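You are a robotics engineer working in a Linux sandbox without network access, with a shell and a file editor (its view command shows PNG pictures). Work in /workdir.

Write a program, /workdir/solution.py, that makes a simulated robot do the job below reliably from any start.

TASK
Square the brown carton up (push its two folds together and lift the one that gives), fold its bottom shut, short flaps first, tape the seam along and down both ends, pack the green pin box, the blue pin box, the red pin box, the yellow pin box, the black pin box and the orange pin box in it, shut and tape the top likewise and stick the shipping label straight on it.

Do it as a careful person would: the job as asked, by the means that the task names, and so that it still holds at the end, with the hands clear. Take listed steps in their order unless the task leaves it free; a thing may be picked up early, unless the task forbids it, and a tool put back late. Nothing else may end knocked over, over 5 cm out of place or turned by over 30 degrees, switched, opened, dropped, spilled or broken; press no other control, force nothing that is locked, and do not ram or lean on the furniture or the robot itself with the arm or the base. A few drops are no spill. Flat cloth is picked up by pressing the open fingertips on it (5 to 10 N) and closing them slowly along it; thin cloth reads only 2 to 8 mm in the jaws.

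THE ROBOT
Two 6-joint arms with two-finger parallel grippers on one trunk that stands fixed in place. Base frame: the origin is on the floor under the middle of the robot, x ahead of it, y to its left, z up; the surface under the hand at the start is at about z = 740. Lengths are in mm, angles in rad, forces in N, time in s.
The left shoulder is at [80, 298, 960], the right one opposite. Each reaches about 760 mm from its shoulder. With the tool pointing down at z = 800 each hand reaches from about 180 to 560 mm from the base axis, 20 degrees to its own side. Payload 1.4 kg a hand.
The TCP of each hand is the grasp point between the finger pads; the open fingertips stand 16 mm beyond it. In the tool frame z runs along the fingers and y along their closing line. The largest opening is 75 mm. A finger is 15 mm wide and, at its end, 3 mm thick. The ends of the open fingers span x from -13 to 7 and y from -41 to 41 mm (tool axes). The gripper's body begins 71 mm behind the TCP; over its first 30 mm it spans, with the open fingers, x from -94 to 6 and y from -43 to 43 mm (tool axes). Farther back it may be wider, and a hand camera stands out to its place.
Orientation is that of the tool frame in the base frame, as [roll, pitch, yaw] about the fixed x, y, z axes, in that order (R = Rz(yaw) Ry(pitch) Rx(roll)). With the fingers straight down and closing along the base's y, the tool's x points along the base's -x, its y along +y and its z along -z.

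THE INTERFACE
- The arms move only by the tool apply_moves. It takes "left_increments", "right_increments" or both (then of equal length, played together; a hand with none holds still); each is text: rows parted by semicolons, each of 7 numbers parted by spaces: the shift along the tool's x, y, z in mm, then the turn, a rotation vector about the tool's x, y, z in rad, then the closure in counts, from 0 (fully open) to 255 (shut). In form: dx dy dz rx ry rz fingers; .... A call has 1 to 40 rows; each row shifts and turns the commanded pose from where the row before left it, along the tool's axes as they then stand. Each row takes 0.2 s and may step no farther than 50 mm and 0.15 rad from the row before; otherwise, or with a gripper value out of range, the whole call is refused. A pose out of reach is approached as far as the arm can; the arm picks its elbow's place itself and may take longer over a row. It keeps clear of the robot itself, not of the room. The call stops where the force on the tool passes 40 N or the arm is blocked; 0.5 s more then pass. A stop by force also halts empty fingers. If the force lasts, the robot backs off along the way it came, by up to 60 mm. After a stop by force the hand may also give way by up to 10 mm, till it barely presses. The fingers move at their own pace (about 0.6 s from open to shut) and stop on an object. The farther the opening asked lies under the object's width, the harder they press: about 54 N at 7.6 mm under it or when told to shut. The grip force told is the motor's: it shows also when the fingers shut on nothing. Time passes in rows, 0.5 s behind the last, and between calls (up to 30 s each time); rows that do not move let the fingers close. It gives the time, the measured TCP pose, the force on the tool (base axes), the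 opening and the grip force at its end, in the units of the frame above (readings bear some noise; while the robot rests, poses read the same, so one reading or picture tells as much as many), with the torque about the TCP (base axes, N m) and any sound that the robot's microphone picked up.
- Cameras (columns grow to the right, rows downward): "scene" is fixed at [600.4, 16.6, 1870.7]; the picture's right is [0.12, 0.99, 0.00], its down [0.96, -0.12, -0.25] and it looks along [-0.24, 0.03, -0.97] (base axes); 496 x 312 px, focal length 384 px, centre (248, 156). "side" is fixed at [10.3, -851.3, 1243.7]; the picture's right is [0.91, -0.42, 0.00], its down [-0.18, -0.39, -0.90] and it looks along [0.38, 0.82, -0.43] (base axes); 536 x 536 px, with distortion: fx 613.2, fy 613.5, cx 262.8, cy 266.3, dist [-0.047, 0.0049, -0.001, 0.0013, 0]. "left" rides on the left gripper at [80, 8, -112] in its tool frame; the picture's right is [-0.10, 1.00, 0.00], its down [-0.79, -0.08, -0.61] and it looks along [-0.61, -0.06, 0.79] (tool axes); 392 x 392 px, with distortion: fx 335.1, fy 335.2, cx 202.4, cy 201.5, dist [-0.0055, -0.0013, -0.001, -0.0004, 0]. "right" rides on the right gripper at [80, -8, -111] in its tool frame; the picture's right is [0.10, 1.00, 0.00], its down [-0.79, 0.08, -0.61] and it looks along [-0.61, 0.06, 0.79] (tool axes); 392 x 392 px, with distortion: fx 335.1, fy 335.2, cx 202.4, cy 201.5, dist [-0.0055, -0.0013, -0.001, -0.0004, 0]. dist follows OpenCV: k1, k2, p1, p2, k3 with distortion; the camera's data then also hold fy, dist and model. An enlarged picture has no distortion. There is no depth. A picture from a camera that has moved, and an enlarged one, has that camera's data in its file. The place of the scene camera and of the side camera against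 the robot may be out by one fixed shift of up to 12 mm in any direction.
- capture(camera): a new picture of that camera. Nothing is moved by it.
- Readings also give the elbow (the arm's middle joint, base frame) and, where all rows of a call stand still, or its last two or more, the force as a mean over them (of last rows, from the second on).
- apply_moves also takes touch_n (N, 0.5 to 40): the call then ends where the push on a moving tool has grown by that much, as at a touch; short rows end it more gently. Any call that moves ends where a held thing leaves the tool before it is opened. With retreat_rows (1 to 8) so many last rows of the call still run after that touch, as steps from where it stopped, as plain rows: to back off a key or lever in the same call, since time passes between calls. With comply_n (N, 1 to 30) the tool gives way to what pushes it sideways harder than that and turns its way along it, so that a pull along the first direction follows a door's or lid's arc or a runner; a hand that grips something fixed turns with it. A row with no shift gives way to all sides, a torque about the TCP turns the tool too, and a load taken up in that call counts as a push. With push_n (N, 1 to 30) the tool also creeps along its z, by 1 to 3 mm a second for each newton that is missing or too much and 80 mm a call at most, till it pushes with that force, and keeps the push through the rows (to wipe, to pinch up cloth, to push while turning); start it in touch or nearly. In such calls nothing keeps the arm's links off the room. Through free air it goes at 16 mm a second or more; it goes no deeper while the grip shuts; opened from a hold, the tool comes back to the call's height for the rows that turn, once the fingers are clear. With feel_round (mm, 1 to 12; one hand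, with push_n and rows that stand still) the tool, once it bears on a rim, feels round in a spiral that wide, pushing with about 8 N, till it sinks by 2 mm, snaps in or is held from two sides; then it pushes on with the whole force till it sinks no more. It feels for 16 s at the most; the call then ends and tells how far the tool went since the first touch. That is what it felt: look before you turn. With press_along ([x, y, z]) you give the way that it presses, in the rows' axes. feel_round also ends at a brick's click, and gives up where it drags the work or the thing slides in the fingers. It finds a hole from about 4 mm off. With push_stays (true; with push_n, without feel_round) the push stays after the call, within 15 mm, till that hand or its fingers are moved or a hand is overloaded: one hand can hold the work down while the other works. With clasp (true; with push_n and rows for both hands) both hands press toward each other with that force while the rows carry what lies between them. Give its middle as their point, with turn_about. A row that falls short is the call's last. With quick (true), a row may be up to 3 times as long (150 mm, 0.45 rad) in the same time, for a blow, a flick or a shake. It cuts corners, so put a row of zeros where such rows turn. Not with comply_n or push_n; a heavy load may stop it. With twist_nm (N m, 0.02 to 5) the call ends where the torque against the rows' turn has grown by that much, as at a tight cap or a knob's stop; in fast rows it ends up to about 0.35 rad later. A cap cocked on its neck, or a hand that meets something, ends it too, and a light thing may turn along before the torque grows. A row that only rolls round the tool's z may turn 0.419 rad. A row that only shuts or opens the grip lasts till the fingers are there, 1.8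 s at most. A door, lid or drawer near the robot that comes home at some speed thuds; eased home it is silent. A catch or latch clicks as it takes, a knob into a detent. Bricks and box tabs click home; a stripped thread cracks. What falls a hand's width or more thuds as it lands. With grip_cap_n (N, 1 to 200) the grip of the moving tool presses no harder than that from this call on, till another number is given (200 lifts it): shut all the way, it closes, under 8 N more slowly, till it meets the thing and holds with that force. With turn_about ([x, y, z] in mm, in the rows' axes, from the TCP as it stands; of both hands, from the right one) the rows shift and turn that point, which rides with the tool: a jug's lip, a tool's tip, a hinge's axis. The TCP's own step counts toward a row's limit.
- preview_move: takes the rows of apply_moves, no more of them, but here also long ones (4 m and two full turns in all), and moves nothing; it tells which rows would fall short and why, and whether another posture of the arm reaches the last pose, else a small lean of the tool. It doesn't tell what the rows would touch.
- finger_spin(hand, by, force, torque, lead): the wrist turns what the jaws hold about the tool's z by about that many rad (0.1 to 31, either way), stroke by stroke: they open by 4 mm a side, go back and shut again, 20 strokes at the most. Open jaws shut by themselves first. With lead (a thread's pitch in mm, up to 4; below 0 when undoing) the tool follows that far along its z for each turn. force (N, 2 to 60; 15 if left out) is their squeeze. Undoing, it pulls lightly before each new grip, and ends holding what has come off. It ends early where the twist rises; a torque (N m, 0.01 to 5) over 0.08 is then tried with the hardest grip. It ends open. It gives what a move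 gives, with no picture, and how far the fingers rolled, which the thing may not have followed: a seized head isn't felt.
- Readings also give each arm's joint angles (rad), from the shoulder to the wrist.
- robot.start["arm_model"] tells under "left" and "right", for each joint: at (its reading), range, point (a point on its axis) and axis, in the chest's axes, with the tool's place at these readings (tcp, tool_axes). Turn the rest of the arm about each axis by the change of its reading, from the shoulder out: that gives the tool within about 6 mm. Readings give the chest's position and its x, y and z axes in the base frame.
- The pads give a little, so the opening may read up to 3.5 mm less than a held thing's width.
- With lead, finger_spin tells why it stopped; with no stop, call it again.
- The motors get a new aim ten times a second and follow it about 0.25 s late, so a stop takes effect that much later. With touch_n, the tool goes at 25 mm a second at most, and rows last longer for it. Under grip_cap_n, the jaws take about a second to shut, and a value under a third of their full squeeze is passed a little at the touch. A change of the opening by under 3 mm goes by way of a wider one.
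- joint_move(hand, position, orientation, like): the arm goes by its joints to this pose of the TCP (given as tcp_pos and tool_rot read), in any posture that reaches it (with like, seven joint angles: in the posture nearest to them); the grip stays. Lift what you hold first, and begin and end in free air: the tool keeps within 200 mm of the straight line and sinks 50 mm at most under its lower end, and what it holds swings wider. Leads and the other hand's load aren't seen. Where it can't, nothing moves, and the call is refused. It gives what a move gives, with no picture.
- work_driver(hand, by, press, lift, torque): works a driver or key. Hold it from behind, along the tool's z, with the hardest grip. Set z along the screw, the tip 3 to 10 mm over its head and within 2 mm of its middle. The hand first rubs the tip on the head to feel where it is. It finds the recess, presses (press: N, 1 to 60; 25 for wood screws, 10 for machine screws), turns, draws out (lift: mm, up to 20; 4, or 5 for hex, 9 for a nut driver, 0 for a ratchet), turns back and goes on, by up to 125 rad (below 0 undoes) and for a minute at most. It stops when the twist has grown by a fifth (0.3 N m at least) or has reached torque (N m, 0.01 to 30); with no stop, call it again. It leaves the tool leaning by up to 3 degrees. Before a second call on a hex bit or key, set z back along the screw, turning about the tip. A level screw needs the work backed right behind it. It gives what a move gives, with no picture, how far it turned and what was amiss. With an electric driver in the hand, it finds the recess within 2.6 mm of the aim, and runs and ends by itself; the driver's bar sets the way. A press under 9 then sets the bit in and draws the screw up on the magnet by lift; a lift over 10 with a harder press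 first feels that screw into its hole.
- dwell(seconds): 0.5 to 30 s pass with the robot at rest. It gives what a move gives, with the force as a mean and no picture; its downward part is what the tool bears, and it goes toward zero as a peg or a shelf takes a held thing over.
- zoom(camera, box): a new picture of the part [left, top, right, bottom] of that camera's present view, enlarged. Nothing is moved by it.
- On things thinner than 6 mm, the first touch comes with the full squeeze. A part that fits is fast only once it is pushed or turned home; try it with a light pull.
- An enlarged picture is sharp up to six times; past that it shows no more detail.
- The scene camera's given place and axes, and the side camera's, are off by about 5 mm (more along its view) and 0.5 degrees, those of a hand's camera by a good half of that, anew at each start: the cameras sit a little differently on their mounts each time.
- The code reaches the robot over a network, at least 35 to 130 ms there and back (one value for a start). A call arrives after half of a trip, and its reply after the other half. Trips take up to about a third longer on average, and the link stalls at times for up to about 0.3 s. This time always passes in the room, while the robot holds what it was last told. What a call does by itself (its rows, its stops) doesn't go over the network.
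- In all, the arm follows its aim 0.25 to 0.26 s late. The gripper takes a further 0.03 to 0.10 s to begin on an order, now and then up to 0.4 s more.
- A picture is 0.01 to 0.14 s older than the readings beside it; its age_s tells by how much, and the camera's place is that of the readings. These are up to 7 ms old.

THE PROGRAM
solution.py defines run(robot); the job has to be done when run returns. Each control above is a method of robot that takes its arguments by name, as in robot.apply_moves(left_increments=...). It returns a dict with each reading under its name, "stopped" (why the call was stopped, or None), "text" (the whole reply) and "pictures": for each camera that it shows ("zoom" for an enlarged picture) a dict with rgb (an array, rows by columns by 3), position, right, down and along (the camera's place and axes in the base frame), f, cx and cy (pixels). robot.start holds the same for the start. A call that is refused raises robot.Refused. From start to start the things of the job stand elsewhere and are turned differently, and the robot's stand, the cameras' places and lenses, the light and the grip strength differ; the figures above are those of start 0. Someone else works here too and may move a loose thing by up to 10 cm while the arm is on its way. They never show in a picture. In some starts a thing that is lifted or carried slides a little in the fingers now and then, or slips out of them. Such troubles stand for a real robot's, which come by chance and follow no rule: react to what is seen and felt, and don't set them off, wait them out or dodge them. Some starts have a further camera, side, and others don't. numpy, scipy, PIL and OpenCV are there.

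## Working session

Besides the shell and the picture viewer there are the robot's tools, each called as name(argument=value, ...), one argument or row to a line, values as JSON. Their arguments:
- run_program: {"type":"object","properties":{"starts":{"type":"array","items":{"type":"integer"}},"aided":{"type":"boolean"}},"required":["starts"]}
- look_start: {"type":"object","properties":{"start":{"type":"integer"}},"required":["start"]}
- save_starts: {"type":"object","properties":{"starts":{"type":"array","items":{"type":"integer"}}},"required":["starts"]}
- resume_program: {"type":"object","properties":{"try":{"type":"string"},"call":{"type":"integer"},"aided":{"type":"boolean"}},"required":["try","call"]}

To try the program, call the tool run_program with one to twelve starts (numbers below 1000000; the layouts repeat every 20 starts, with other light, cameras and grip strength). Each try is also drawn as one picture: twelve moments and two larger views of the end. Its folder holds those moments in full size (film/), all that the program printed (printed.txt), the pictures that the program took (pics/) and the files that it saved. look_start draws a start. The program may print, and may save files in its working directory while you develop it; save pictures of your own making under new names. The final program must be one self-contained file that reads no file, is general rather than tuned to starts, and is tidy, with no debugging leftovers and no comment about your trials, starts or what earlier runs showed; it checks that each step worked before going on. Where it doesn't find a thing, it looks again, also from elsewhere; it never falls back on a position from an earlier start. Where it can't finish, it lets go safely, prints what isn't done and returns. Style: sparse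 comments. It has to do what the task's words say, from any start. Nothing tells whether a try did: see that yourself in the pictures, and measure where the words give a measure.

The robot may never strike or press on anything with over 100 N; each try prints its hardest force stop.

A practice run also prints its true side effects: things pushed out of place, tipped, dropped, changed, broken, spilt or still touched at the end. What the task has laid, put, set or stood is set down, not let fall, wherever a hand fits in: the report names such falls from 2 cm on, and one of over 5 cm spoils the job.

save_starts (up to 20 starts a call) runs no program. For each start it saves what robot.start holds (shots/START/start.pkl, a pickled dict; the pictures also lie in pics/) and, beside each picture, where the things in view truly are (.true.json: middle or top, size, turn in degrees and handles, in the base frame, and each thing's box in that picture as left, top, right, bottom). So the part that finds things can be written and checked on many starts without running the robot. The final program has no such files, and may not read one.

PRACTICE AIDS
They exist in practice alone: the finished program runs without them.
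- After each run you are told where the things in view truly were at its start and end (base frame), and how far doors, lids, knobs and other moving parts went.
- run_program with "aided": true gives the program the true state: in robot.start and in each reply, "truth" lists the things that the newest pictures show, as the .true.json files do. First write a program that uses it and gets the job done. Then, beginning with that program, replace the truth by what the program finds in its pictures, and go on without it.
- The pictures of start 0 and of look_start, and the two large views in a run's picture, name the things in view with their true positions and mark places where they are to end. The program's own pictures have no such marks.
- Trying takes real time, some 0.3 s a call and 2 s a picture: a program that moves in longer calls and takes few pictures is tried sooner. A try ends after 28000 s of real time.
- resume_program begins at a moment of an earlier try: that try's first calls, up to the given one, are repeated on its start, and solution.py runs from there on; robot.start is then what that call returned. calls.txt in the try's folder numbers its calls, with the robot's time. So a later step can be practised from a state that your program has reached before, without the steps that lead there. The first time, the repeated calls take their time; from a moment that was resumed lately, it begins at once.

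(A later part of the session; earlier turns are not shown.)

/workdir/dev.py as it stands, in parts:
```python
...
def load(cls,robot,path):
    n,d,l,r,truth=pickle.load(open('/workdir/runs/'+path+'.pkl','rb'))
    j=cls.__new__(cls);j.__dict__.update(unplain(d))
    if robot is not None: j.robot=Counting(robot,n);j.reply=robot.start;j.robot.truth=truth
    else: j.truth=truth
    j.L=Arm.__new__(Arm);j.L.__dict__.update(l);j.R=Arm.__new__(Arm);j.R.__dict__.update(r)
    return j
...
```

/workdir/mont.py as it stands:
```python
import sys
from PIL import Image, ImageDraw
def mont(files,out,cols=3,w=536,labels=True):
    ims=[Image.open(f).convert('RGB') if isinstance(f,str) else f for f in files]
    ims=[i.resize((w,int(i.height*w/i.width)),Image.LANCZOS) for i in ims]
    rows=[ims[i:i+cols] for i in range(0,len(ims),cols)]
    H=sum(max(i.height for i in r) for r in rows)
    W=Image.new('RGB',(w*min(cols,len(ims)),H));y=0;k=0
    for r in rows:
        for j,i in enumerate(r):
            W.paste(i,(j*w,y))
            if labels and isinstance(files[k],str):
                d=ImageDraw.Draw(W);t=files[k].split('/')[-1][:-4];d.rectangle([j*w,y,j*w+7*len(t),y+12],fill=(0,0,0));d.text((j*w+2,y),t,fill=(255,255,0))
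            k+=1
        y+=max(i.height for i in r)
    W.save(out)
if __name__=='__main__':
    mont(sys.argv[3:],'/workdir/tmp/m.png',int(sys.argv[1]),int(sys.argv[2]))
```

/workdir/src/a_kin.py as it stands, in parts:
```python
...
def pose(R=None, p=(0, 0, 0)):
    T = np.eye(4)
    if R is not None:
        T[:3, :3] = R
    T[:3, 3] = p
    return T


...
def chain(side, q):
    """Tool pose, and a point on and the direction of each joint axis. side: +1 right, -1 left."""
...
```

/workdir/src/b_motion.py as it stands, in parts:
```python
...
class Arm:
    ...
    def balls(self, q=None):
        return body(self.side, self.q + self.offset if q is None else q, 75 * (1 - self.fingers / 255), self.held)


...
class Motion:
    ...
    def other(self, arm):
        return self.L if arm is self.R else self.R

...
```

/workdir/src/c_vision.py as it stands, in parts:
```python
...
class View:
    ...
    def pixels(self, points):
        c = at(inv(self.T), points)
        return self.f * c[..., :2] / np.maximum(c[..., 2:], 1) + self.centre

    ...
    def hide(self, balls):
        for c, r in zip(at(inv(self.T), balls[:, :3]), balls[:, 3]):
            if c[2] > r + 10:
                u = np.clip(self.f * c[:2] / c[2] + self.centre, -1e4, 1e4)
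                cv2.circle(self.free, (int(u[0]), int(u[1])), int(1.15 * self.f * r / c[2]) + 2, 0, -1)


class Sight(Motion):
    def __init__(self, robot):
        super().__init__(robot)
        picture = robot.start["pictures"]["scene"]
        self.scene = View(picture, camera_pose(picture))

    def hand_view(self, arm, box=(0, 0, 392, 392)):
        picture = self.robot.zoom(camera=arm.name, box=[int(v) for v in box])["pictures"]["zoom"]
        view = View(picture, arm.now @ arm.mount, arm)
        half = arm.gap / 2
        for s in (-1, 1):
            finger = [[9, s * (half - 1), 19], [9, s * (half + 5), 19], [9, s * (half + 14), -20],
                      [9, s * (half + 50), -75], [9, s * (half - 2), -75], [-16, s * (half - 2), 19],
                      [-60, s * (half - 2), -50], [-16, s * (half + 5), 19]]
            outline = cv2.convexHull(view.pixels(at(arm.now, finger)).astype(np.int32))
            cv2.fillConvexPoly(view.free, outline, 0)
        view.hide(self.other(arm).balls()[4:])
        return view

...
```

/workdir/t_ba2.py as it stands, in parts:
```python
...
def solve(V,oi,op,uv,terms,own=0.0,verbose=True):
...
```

run_program(
  starts=[0,9],
  aided=true,
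)

```text
start 0: the program ran to its end; ended at 56 s after 40 calls; force stops 0; side effects: none; picture: runs/038_start0/film.png
truly, at the start (base frame, mm): brown carton middle [435.0, 86.0, 742.0], turned -84.0 degrees; pin box middle [315.0, 317.0, 755.0], turned -93.0 degrees; brown carton inside top [393.0, 82.0, 823.0], turned -84.0 degrees; pin box middle [355.0, 459.0, 755.0], turned -163.0 degrees; pin box middle [396.0, 262.0, 755.0], turned -49.0 degrees; pin box middle [507.0, 438.0, 755.0], turned -114.0 degrees; pin box middle [525.0, 305.0, 755.0], turned -119.0 degrees; pin box middle [601.0, 437.0, 755.0], turned -71.0 degrees; shipping label middle [326.0, -472.0, 815.0], turned -85.0 degrees; brown carton front bottom flap middle [347.0, 78.0, 742.0], turned to 0.0 degrees (shut 90.0, open 0.0); brown carton left bottom flap middle [347.0, 108.0, 748.0], turned to 0.0 degrees (shut 90.0, open 0.0); brown carton back bottom flap middle [362.0, -81.0, 751.0], turned to 0.0 degrees (shut 90.0, open 0.0); brown carton right bottom flap middle [369.0, -111.0, 745.0], turned to -0.0 degrees (shut 90.0, open 0.0); brown carton left wall middle [432.0, 116.0, 748.0], turned to 2.0 degrees (shut 90.0, open 0.0); brown carton back wall middle [451.0, -73.0, 751.0], turned to 178.0 degrees (shut 90.0, open 0.0); brown carton right wall middle [454.0, -103.0, 745.0], turned to 2.0 degrees (shut 90.0, open 0.0)
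truly, at the end (base frame, mm): brown carton middle [435.0, 86.0, 742.0], turned -84.0 degrees; pin box middle [315.0, 317.0, 755.0], turned -93.0 degrees; brown carton inside top [393.0, 82.0, 823.0], turned -84.0 degrees; pin box middle [355.0, 459.0, 755.0], turned -163.0 degrees; pin box middle [396.0, 262.0, 755.0], turned -49.0 degrees; pin box middle [507.0, 438.0, 755.0], turned -114.0 degrees; pin box middle [525.0, 305.0, 755.0], turned -119.0 degrees; pin box middle [601.0, 437.0, 755.0], turned -71.0 degrees; shipping label middle [326.0, -472.0, 815.0], turned -85.0 degrees; brown carton back bottom flap middle [362.0, -81.0, 751.0], turned to 0.0 degrees (shut 90.0, open 0.0); brown carton right bottom flap middle [369.0, -111.0, 745.0], turned to -0.0 degrees (shut 90.0, open 0.0); brown carton back wall middle [451.0, -73.0, 751.0], turned to 178.0 degrees (shut 90.0, open 0.0); brown carton right wall middle [454.0, -103.0, 745.0], turned to 2.0 degrees (shut 90.0, open 0.0); brown carton left wall middle [432.0, 116.0, 748.0], turned to 2.0 degrees (shut 90.0, open 0.0); brown carton left bottom flap middle [347.0, 108.0, 748.0], turned to 0.0 degrees (shut 90.0, open 0.0); brown carton left top flap middle [516.0, 125.0, 748.0], turned to 0.0 degrees (shut 90.0, open 0.0)
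truly, parts that move: brown carton front bottom flap turns from 90 (shut) to 0 (open) degrees: 0 at the start, 0 to 0 on the way, 0 at the end; brown carton left bottom flap turns from 90 (shut) to 0 (open) degrees: 0 at the start, 0 to 0 on the way, 0 at the end; brown carton back bottom flap turns from 90 (shut) to 0 (open) degrees: 0 at the start, 0 to 0 on the way, 0 at the end; brown carton right bottom flap turns from 90 (shut) to 0 (open) degrees: -0 at the start, -0 to -0 on the way, -0 at the end; brown carton left wall turns from 90 (shut) to 0 (open) degrees: 2 at the start, 2 to 2 on the way, 2 at the end; brown carton back wall turns from 90 (shut) to 0 (open) degrees: 178 at the start, 178 to 178 on the way, 178 at the end; brown carton right wall turns from 90 (shut) to 0 (open) degrees: 2 at the start, 2 to 2 on the way, 2 at the end; brown carton left top flap turns from 90 (shut) to 0 (open) degrees: 0 at the start, 0 to 0 on the way, 0 at the end

start 9: the program ran to its end; ended at 62 s after 40 calls; force stops 0; side effects: none; picture: runs/038_start9/film.png
truly, at the start (base frame, mm): brown carton middle [302.0, 130.0, 742.0], turned -90.0 degrees; pin box middle [315.0, 465.0, 755.0], turned -4.0 degrees; brown carton inside top [260.0, 130.0, 823.0], turned -90.0 degrees; pin box middle [385.0, 287.0, 755.0], turned 0.0 degrees; pin box middle [436.0, 457.0, 755.0], turned 110.0 degrees; pin box middle [298.0, 385.0, 755.0], turned 14.0 degrees; pin box middle [250.0, 300.0, 755.0], turned -20.0 degrees; pin box middle [521.0, 387.0, 755.0], turned -75.0 degrees; shipping label middle [246.0, -429.0, 815.0], turned -80.0 degrees; brown carton back wall middle [301.0, -30.0, 751.0], turned to 178.0 degrees (shut 90.0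, open 0.0); brown carton back bottom flap middle [212.0, -29.0, 751.0], turned to 0.0 degrees (shut 90.0, open 0.0); brown carton front bottom flap middle [213.0, 131.0, 742.0], turned to 0.0 degrees (shut 90.0, open 0.0); brown carton left wall middle [302.0, 160.0, 748.0], turned to 2.0 degrees (shut 90.0, open 0.0); brown carton left bottom flap middle [217.0, 161.0, 748.0], turned to 0.0 degrees (shut 90.0, open 0.0); brown carton back top flap middle [390.0, -30.0, 751.0], turned to 0.0 degrees (shut 90.0, open 0.0); brown carton front top flap middle [391.0, 130.0, 742.0], turned to 0.0 degrees (shut 90.0, open 0.0)
truly, at the end (base frame, mm): brown carton middle [302.0, 130.0, 742.0], turned -90.0 degrees; pin box middle [315.0, 465.0, 755.0], turned -4.0 degrees; brown carton inside top [260.0, 130.0, 823.0], turned -90.0 degrees; pin box middle [385.0, 287.0, 755.0], turned 0.0 degrees; pin box middle [436.0, 457.0, 755.0], turned 110.0 degrees; pin box middle [298.0, 385.0, 755.0], turned 14.0 degrees; pin box middle [250.0, 300.0, 755.0], turned -20.0 degrees; pin box middle [521.0, 387.0, 755.0], turned -75.0 degrees; shipping label middle [246.0, -429.0, 815.0], turned -80.0 degrees; brown carton back wall middle [301.0, -30.0, 751.0], turned to 178.0 degrees (shut 90.0, open 0.0); brown carton back bottom flap middle [212.0, -29.0, 751.0], turned to 0.0 degrees (shut 90.0, open 0.0); brown carton back top flap middle [390.0, -30.0, 751.0], turned to 0.0 degrees (shut 90.0, open 0.0); red tape gun middle [344.0, -235.0, 769.0], turned -3.0 degrees; brown carton front bottom flap middle [213.0, 131.0, 742.0], turned to 0.0 degrees (shut 90.0, open 0.0); brown carton left wall middle [302.0, 160.0, 748.0], turned to 2.0 degrees (shut 90.0, open 0.0);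 brown carton left bottom flap middle [217.0, 161.0, 748.0], turned to 0.0 degrees (shut 90.0, open 0.0)
truly, parts that move: brown carton back wall turns from 90 (shut) to 0 (open) degrees: 178 at the start, 178 to 178 on the way, 178 at the end; brown carton back bottom flap turns from 90 (shut) to 0 (open) degrees: 0 at the start, 0 to 0 on the way, 0 at the end; brown carton front bottom flap turns from 90 (shut) to 0 (open) degrees: 0 at the start, 0 to 0 on the way, 0 at the end; brown carton left wall turns from 90 (shut) to 0 (open) degrees: 2 at the start, 2 to 2 on the way, 2 at the end; brown carton left bottom flap turns from 90 (shut) to 0 (open) degrees: 0 at the start, 0 to 0 on the way, 0 at the end; brown carton back top flap turns from 90 (shut) to 0 (open) degrees: 0 at the start, 0 to 0 on the way, 0 at the end; brown carton front top flap turns from 90 (shut) to 0 (open) degrees: 0 at the start, 0 to 0 on the way, 0 at the end; brown carton left top flap turns from 90 (shut) to 0 (open) degrees: 0 at the start, 0 to 0 on the way, 0 at the end
```

```bash
cd /workdir; tail -n 5 runs/038_*/log.txt; cat > t_x.py <<'EOF'
exec(open('dev.py').read())
from mont import mont
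j=load(Sight,None,sys.argv[1]+'/ck_cal');V=j.D['scene']+j.D['tour']+j.D['val']
print([v.rgb.shape for v in V[:6]],[v.f for v in V[:6]],V[5].centre)
mont([Image.fromarray((v.rgb*(.6+.4*v.free[...,None])+[50,0,0]*(1-v.free[...,None])).astype('u1')) for v in V],'tmp/m.png',7,250)
EOF
python3 t_x.py 038_start9
```

```text
==> runs/038_start0/log.txt <==
CHECKPOINT cal call 40 t 55.5

==> runs/038_start9/log.txt <==
CHECKPOINT cal call 40 t 61.9
[(312, 496, 3), (312, 496, 3), (312, 496, 3), (312, 496, 3), (392, 392, 3), (392, 392, 3)] [874.3, 772.2, 691.3, 679.5, 333.3, 333.3] [201.7 200.5]
```

View /workdir/tmp/m.png

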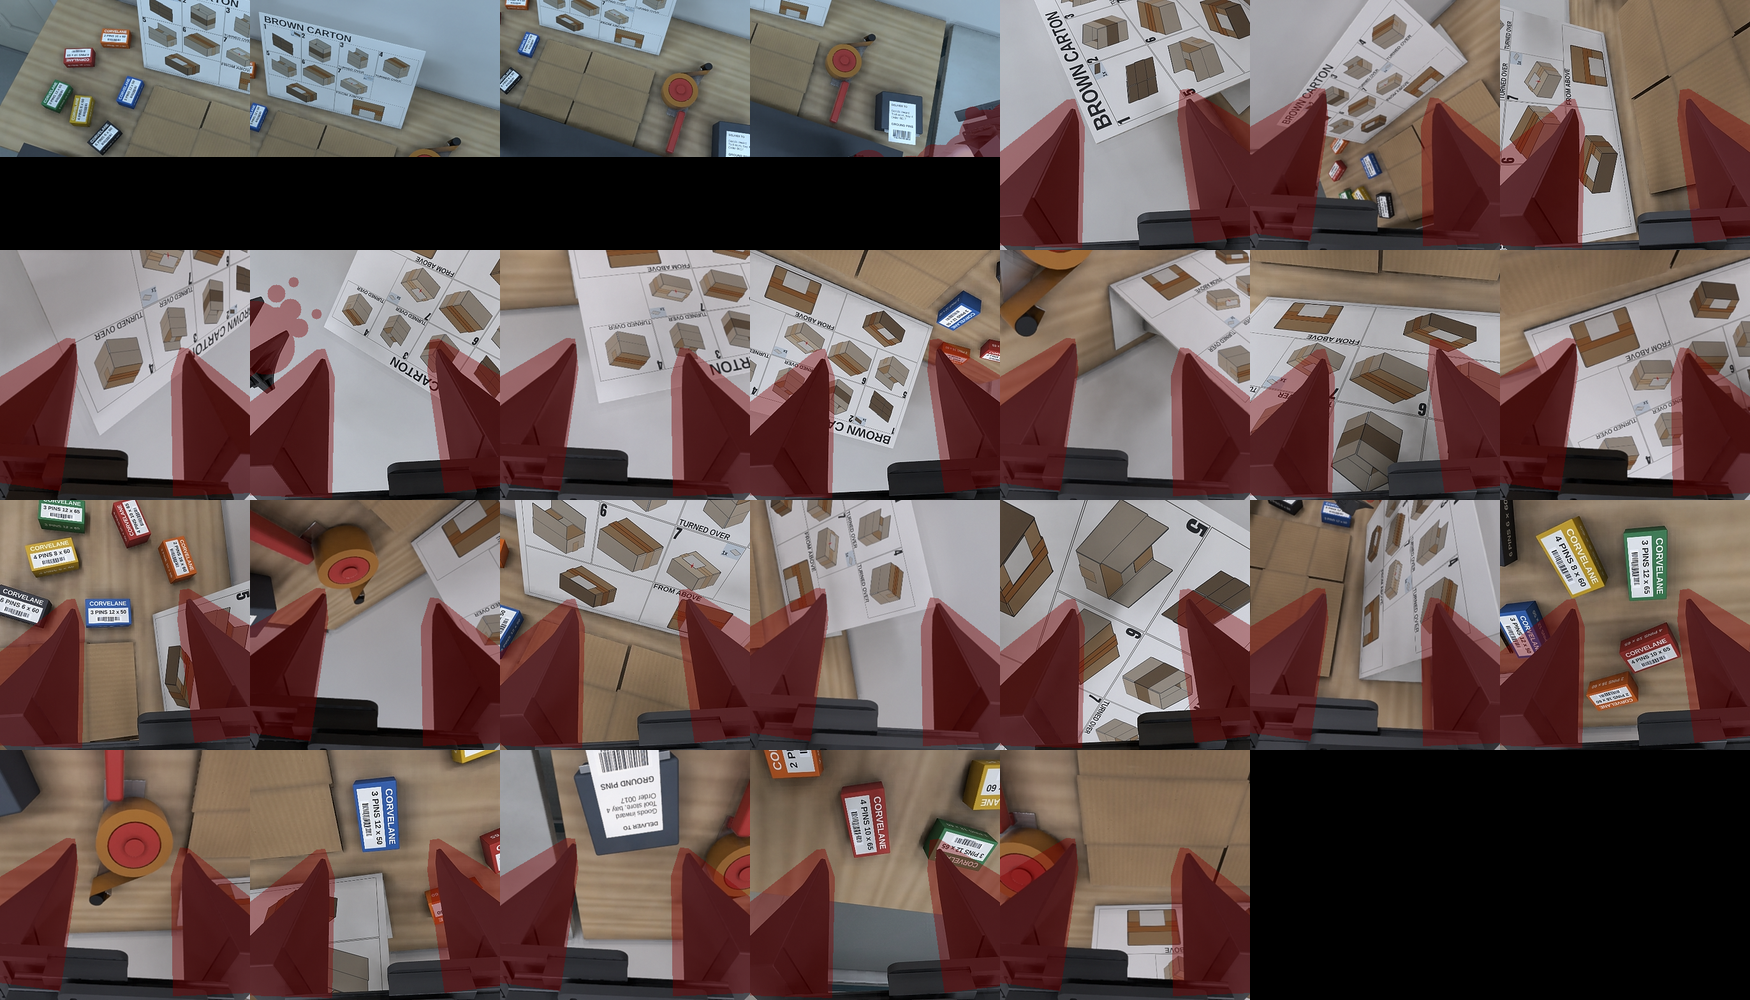

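```bash
cd /workdir; python3 - <<'EOF'
s=open('src/c_vision.py').read()
s=s.replace('''        view.hide(self.other(arm).balls()[4:])
''','''        view.free[max(0, int(view.centre[1] + 0.42 * view.f)):] = 0
        view.hide(self.other(arm).balls()[4:])
''').replace("[-60, s * (half - 2), -50], [-16, s * (half + 5), 19]","[-55, s * (half - 2), -55], [-16, s * (half + 5), 19]")
a,b=s.split("class Sight(Motion):")
a+='''def features(view):
    sift = cv2.SIFT_create(700, contrastThreshold=0.02, enable_precise_upscale=True)
    keys, marks = sift.detectAndCompute(cv2.cvtColor(view.rgb, cv2.COLOR_RGB2GRAY), view.free)
    if len(keys) < 2:
        return np.zeros((0, 2)), np.zeros((0, 128))
    return (np.array([k.pt for k in keys]) - view.centre) / view.f, np.sqrt(marks / marks.sum(1, keepdims=True))


def crossing(origins, rays, index):
    """For each index, the point nearest to its rays."""
    rays = rays / np.linalg.norm(rays, axis=1, keepdims=True)
    across = np.eye(3) - rays[:, :, None] * rays[:, None, :]
    A, b = summed(index, across), summed(index, across @ origins[..., None])
    return np.linalg.solve(A + 1e-7 * np.eye(3), b)[..., 0]


def summed(index, values):
    return np.add.reduceat(values, np.flatnonzero(np.r_[1, np.diff(index)]))


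def matches(views, marks):
    """Pairs of (view, feature) that look alike."""
    pairs = []
    for i, k in itertools.combinations(range(len(views)), 2):
        if (views[i].side or views[k].side) and len(marks[i]) and len(marks[k]):
            far = 2 - 2 * marks[i] @ marks[k].T
            best, two = far.argmin(1), np.partition(far, 1, axis=1)[:, :2]
            good = np.flatnonzero((two[:, 0] < 0.55 * two[:, 1]) & (far.argmin(0)[best] == np.arange(len(best))))
            pairs += [((i, a), (k, best[a])) for a in good]
    return pairs


def joined(pairs):
    parent, tracks = {}, {}

    def root(a):
        while parent.setdefault(a, a) != a:
            a = parent[a]
        return a

    for a, b in pairs:
        parent[root(a)] = root(b)
    for a in parent:
        tracks.setdefault(root(a), []).append(a)
    return [t for t in tracks.values() if len({i for i, _ in t}) == len(t)]


class Bundle:
    """Fits the joint offsets, the hand cameras' mounts and the scene camera's place to overlapping views."""
    SPREAD = np.r_[np.tile([0.02, 0.015, 0.015, 0.05, 0.05, 0.05, 0.004, 0.004, 0.004, 2, 2, 2], 2), [0.01] * 3, [8] * 3]

    def __init__(self, views, mounts):
        self.views, self.mounts = views, mounts
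        self.spots, marks = zip(*map(features, views))
        self.x = np.zeros(30)
        pairs = matches(views, marks)
        pairs = [p for p, ok in zip(pairs, self.adjust(pairs, [40])[1] < 45) if ok]
        self.adjust(pairs[::1 + len(pairs) // 2500], [25, 25, 12, 12, 6, 6, 3, 3, 1.5, 1.5], True)
        tracks = joined([p for p, ok in zip(pairs, self.adjust(pairs, [1])[1] < 2.0) if ok])
        points, miss = self.adjust(tracks, [1.5, 1, 0.7, 0.5, 0.5, 0.5], True, 0.001)
        self.points = points[(miss < 1) & (np.array([len(t) for t in tracks]) > 2)]
        self.ties = sum(m < 1 and any(not views[i].side for i, _ in t) for t, m in zip(tracks, miss))

    def camera(self, view, x, slack=0.0):
        """Its pose, and the twist of that pose for each unknown."""
        twists = np.zeros((30, 6))
        if view.side:
            first = 6 + 6 * view.side
            T, points, ways = chain(view.side, view.links + x[first:first + 6] + slack)
            twists[first:first + 6] = np.c_[ways, np.cross(points, ways)]
            T, first = T @ self.mounts[view.side], first + 6
        else:
            T, first = view.T, 24
        T = T @ pose(rot(x[first:first + 3]), x[first + 3:first + 6])
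        ways = T[:3, :3].T
        twists[first:first + 6] = np.block([[ways, np.cross(T[:3, 3], ways)], [0 * ways, ways]])
        return T, twists

    def adjust(self, tracks, scales, fit=False, slack=0.0):
        """Robust Gauss-Newton steps; slack lets each view's joints stray a little."""
        seen = np.array([i for t in tracks for i, _ in t])
        index = np.array([k for k, t in enumerate(tracks) for _ in t])
        spots = np.array([self.spots[i][a] for t in tracks for i, a in t])
        focal = np.array([v.f for v in self.views])[seen, None]
        stray = np.zeros((len(self.views), 6))
        points = None
        for scale in scales:
            poses, twists = map(np.array, zip(*[self.camera(v, self.x, s * slack) for v, s in zip(self.views, stray)]))
            moves = twists * self.SPREAD[:, None]
            if slack:
                own = np.zeros((len(stray), len(stray), 6, 6))
                for i, v in enumerate(self.views):
                    own[i, i] = twists[i, 6 + 6 * v.side:12 + 6 * v.side] * slack * abs(v.side)
                moves = np.concatenate([moves, own.reshape(len(stray), -1, 6)], 1)
            R, origins = poses[seen, :3, :3], poses[seen, :3, 3]
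            if points is None or not slack:
                points = crossing(origins, (R @ np.c_[spots, np.ones(len(spots))][..., None])[..., 0], index)
            c = ((points[index] - origins)[:, None] @ R)[:, 0]
            depth = np.maximum(c[:, 2:], 1)
            r = (c[:, :2] / depth - spots) * focal
            inside = (abs(points - [450, 0, 880]) < [420, 900, 230]).all(1)[index] & (c[:, 2] > 80)
            miss = np.where(inside, np.linalg.norm(r, axis=1), 1e3)
            if not fit:
                break
            w = (inside / np.sqrt(scale ** 2 + miss ** 2))[:, None]
            Jp = np.concatenate([np.broadcast_to(np.eye(2), (len(c), 2, 2)), -(c[:, :2] / depth)[..., None]], 2)
            Jp = (w * focal / depth)[..., None] * Jp @ R.transpose(0, 2, 1)
            J = -np.concatenate([np.cross(points[index][:, None], Jp), Jp], 2) @ moves.transpose(0, 2, 1)[seen]
            r = (w * r)[..., None]
            Hp = np.linalg.inv(summed(index, Jp.transpose(0, 2, 1) @ Jp) + 1e-6 * np.eye(3))
            gp, W = summed(index, Jp.transpose(0, 2, 1) @ r), summed(index, J.transpose(0, 2, 1) @ Jp)
            J, WH = J.reshape(-1, J.shape[2]), W @ Hp
            prior = np.r_[self.x / self.SPREAD, stray.ravel()][:J.shape[1]]
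            H = J.T @ J + np.eye(len(prior)) - np.tensordot(WH, W, ([0, 2], [0, 2]))
            step = -np.linalg.solve(H, J.T @ r.ravel() + prior - (WH @ gp).sum(0)[:, 0])
            points = points - (Hp @ (gp + (step @ W)[..., None]))[..., 0]
            self.x += step[:30] * self.SPREAD
            if slack:
                stray += step[30:].reshape(-1, 6)
        return points, np.maximum.reduceat(miss, np.flatnonzero(np.r_[1, np.diff(index)]))


'''
open('src/c_vision.py','w').write(a+"class Sight(Motion):"+b)
EOF
cat > t_cal.py <<'EOF'
exec(open('dev.py').read())
np.set_printoptions(precision=2)
from mont import mont
ims=[]
for run in sys.argv[1:]:
    j=load(Sight,None,run+'/ck_cal');V=j.D['scene']+j.D['tour']
    for v in V:
        if v.side: v.free[340:]=0
    t=time.time();b=Bundle(V,{-1:j.L.mount,1:j.R.mount})
    print(run,'t %.1f'%(time.time()-t),len(b.points),b.ties,deg(b.x[:6]),deg(b.x[12:18]),'\n mounts',deg(b.x[6:9]),b.x[9:12],deg(b.x[18:21]),b.x[21:24],'scene',deg(b.x[24:27]),b.x[27:])
    P=b.points;print(' box top z',np.median(P[(abs(P[:,2]-770)<10)&(P[:,1]>230),2]),((abs(P[:,2]-770)<10)&(P[:,1]>230)).sum())
    for v in j.D['val'][::2]+j.D['scene'][:1]:
        v.T=b.camera(v,b.x)[0];im=cv2.resize(v.rgb,None,fx=2,fy=2,interpolation=cv2.INTER_CUBIC)
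        for t in j.truth.values():
            if t['name']=='pin box':
                q=v.pixels(np.array([[1,1,1],[1,-1,1],[-1,-1,1],[-1,1,1]])*t['size']/2@rz(rad(t['yaw'])).T+t['centre'])
                cv2.polylines(im,[((q*2+.5)*16).astype(np.int32)],True,(0,255,0),1,cv2.LINE_AA,4)
        ims.append(Image.fromarray(im[:480,150:630] if v.side else im[50:600,100:650]))
mont(ims,'tmp/m.png',4,450)
EOF
python3 t_cal.py 038_start0 038_start9
```

```text
038_start0 t 2.8 322 39 [ 0.77  0.51 -0.61  0.76  2.53  1.66] [ 0.05  0.63 -0.47  0.5  -0.48 -1.68] 
 mounts [-0.19  0.17  0.18] [-1.69 -0.51 -0.74] [-0.38 -0.08 -0.02] [-1.7   0.39  2.57] scene [0.34 0.18 0.11] [ 6.16 11.06 -2.23]
 box top z 770.3301457788631 13
038_start9 t 1.6 110 160 [-1.95  0.96  0.11  5.88  0.82  0.42] [ 1.84  0.41 -0.03  0.39 -0.81  4.04] 
 mounts [-0.13  0.25  0.27] [-2.16 -2.25  2.19] [-0.14 -0.08  0.07] [-2.88  2.36 -1.21] scene [-0.66 -0.49 -1.81] [ 9.86 -8.97  5.73]
 box top z 772.0999583439259 10
```

View /workdir/tmp/m.png

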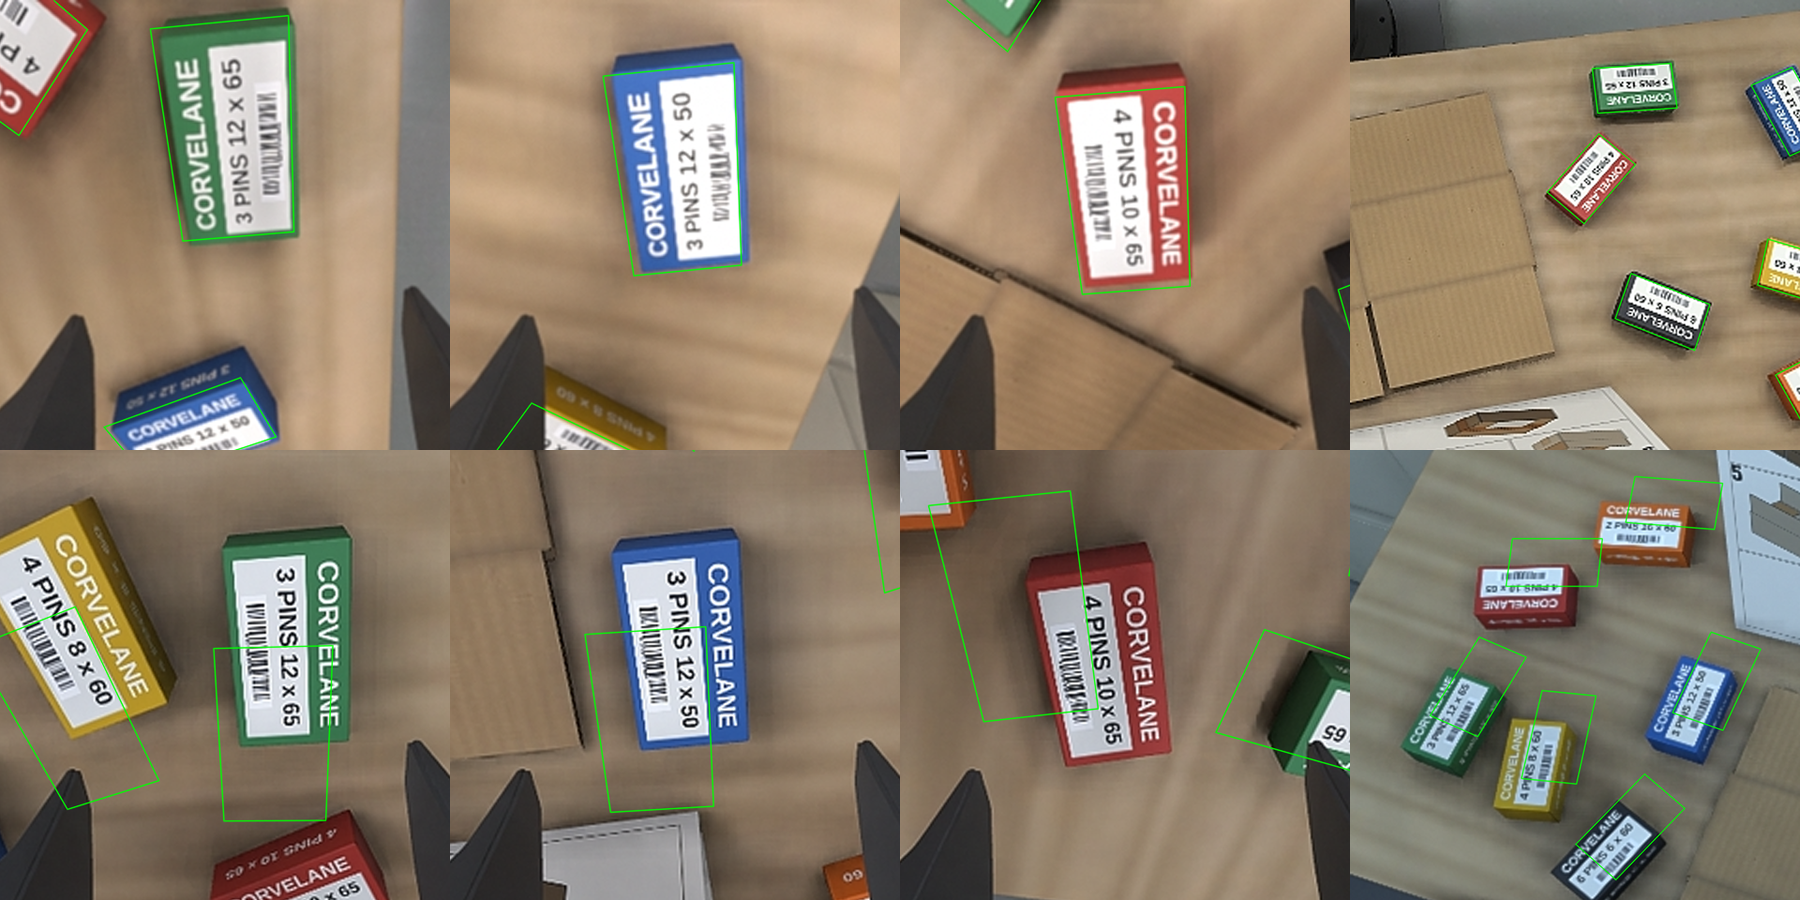

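```bash
cd /workdir && ls && wc -l src/* dev.py
```

```text
dev.py
dev0.py
mont.py
old
pics
runs
shots
show.sh
solution.py
src
start0
t_ba.py
t_ba2.py
t_cal.py
t_cam.py
t_fit.py
t_g.py
t_kin.py
t_lay.py
t_lay2.py
t_pin.py
t_reach.py
t_reach2.py
t_reach3.py
t_reach4.py
t_views.py
t_x.py
tmp
  163 src/a_kin.py
  270 src/b_motion.py
  193 src/c_vision.py
   74 dev.py
  700 total
```

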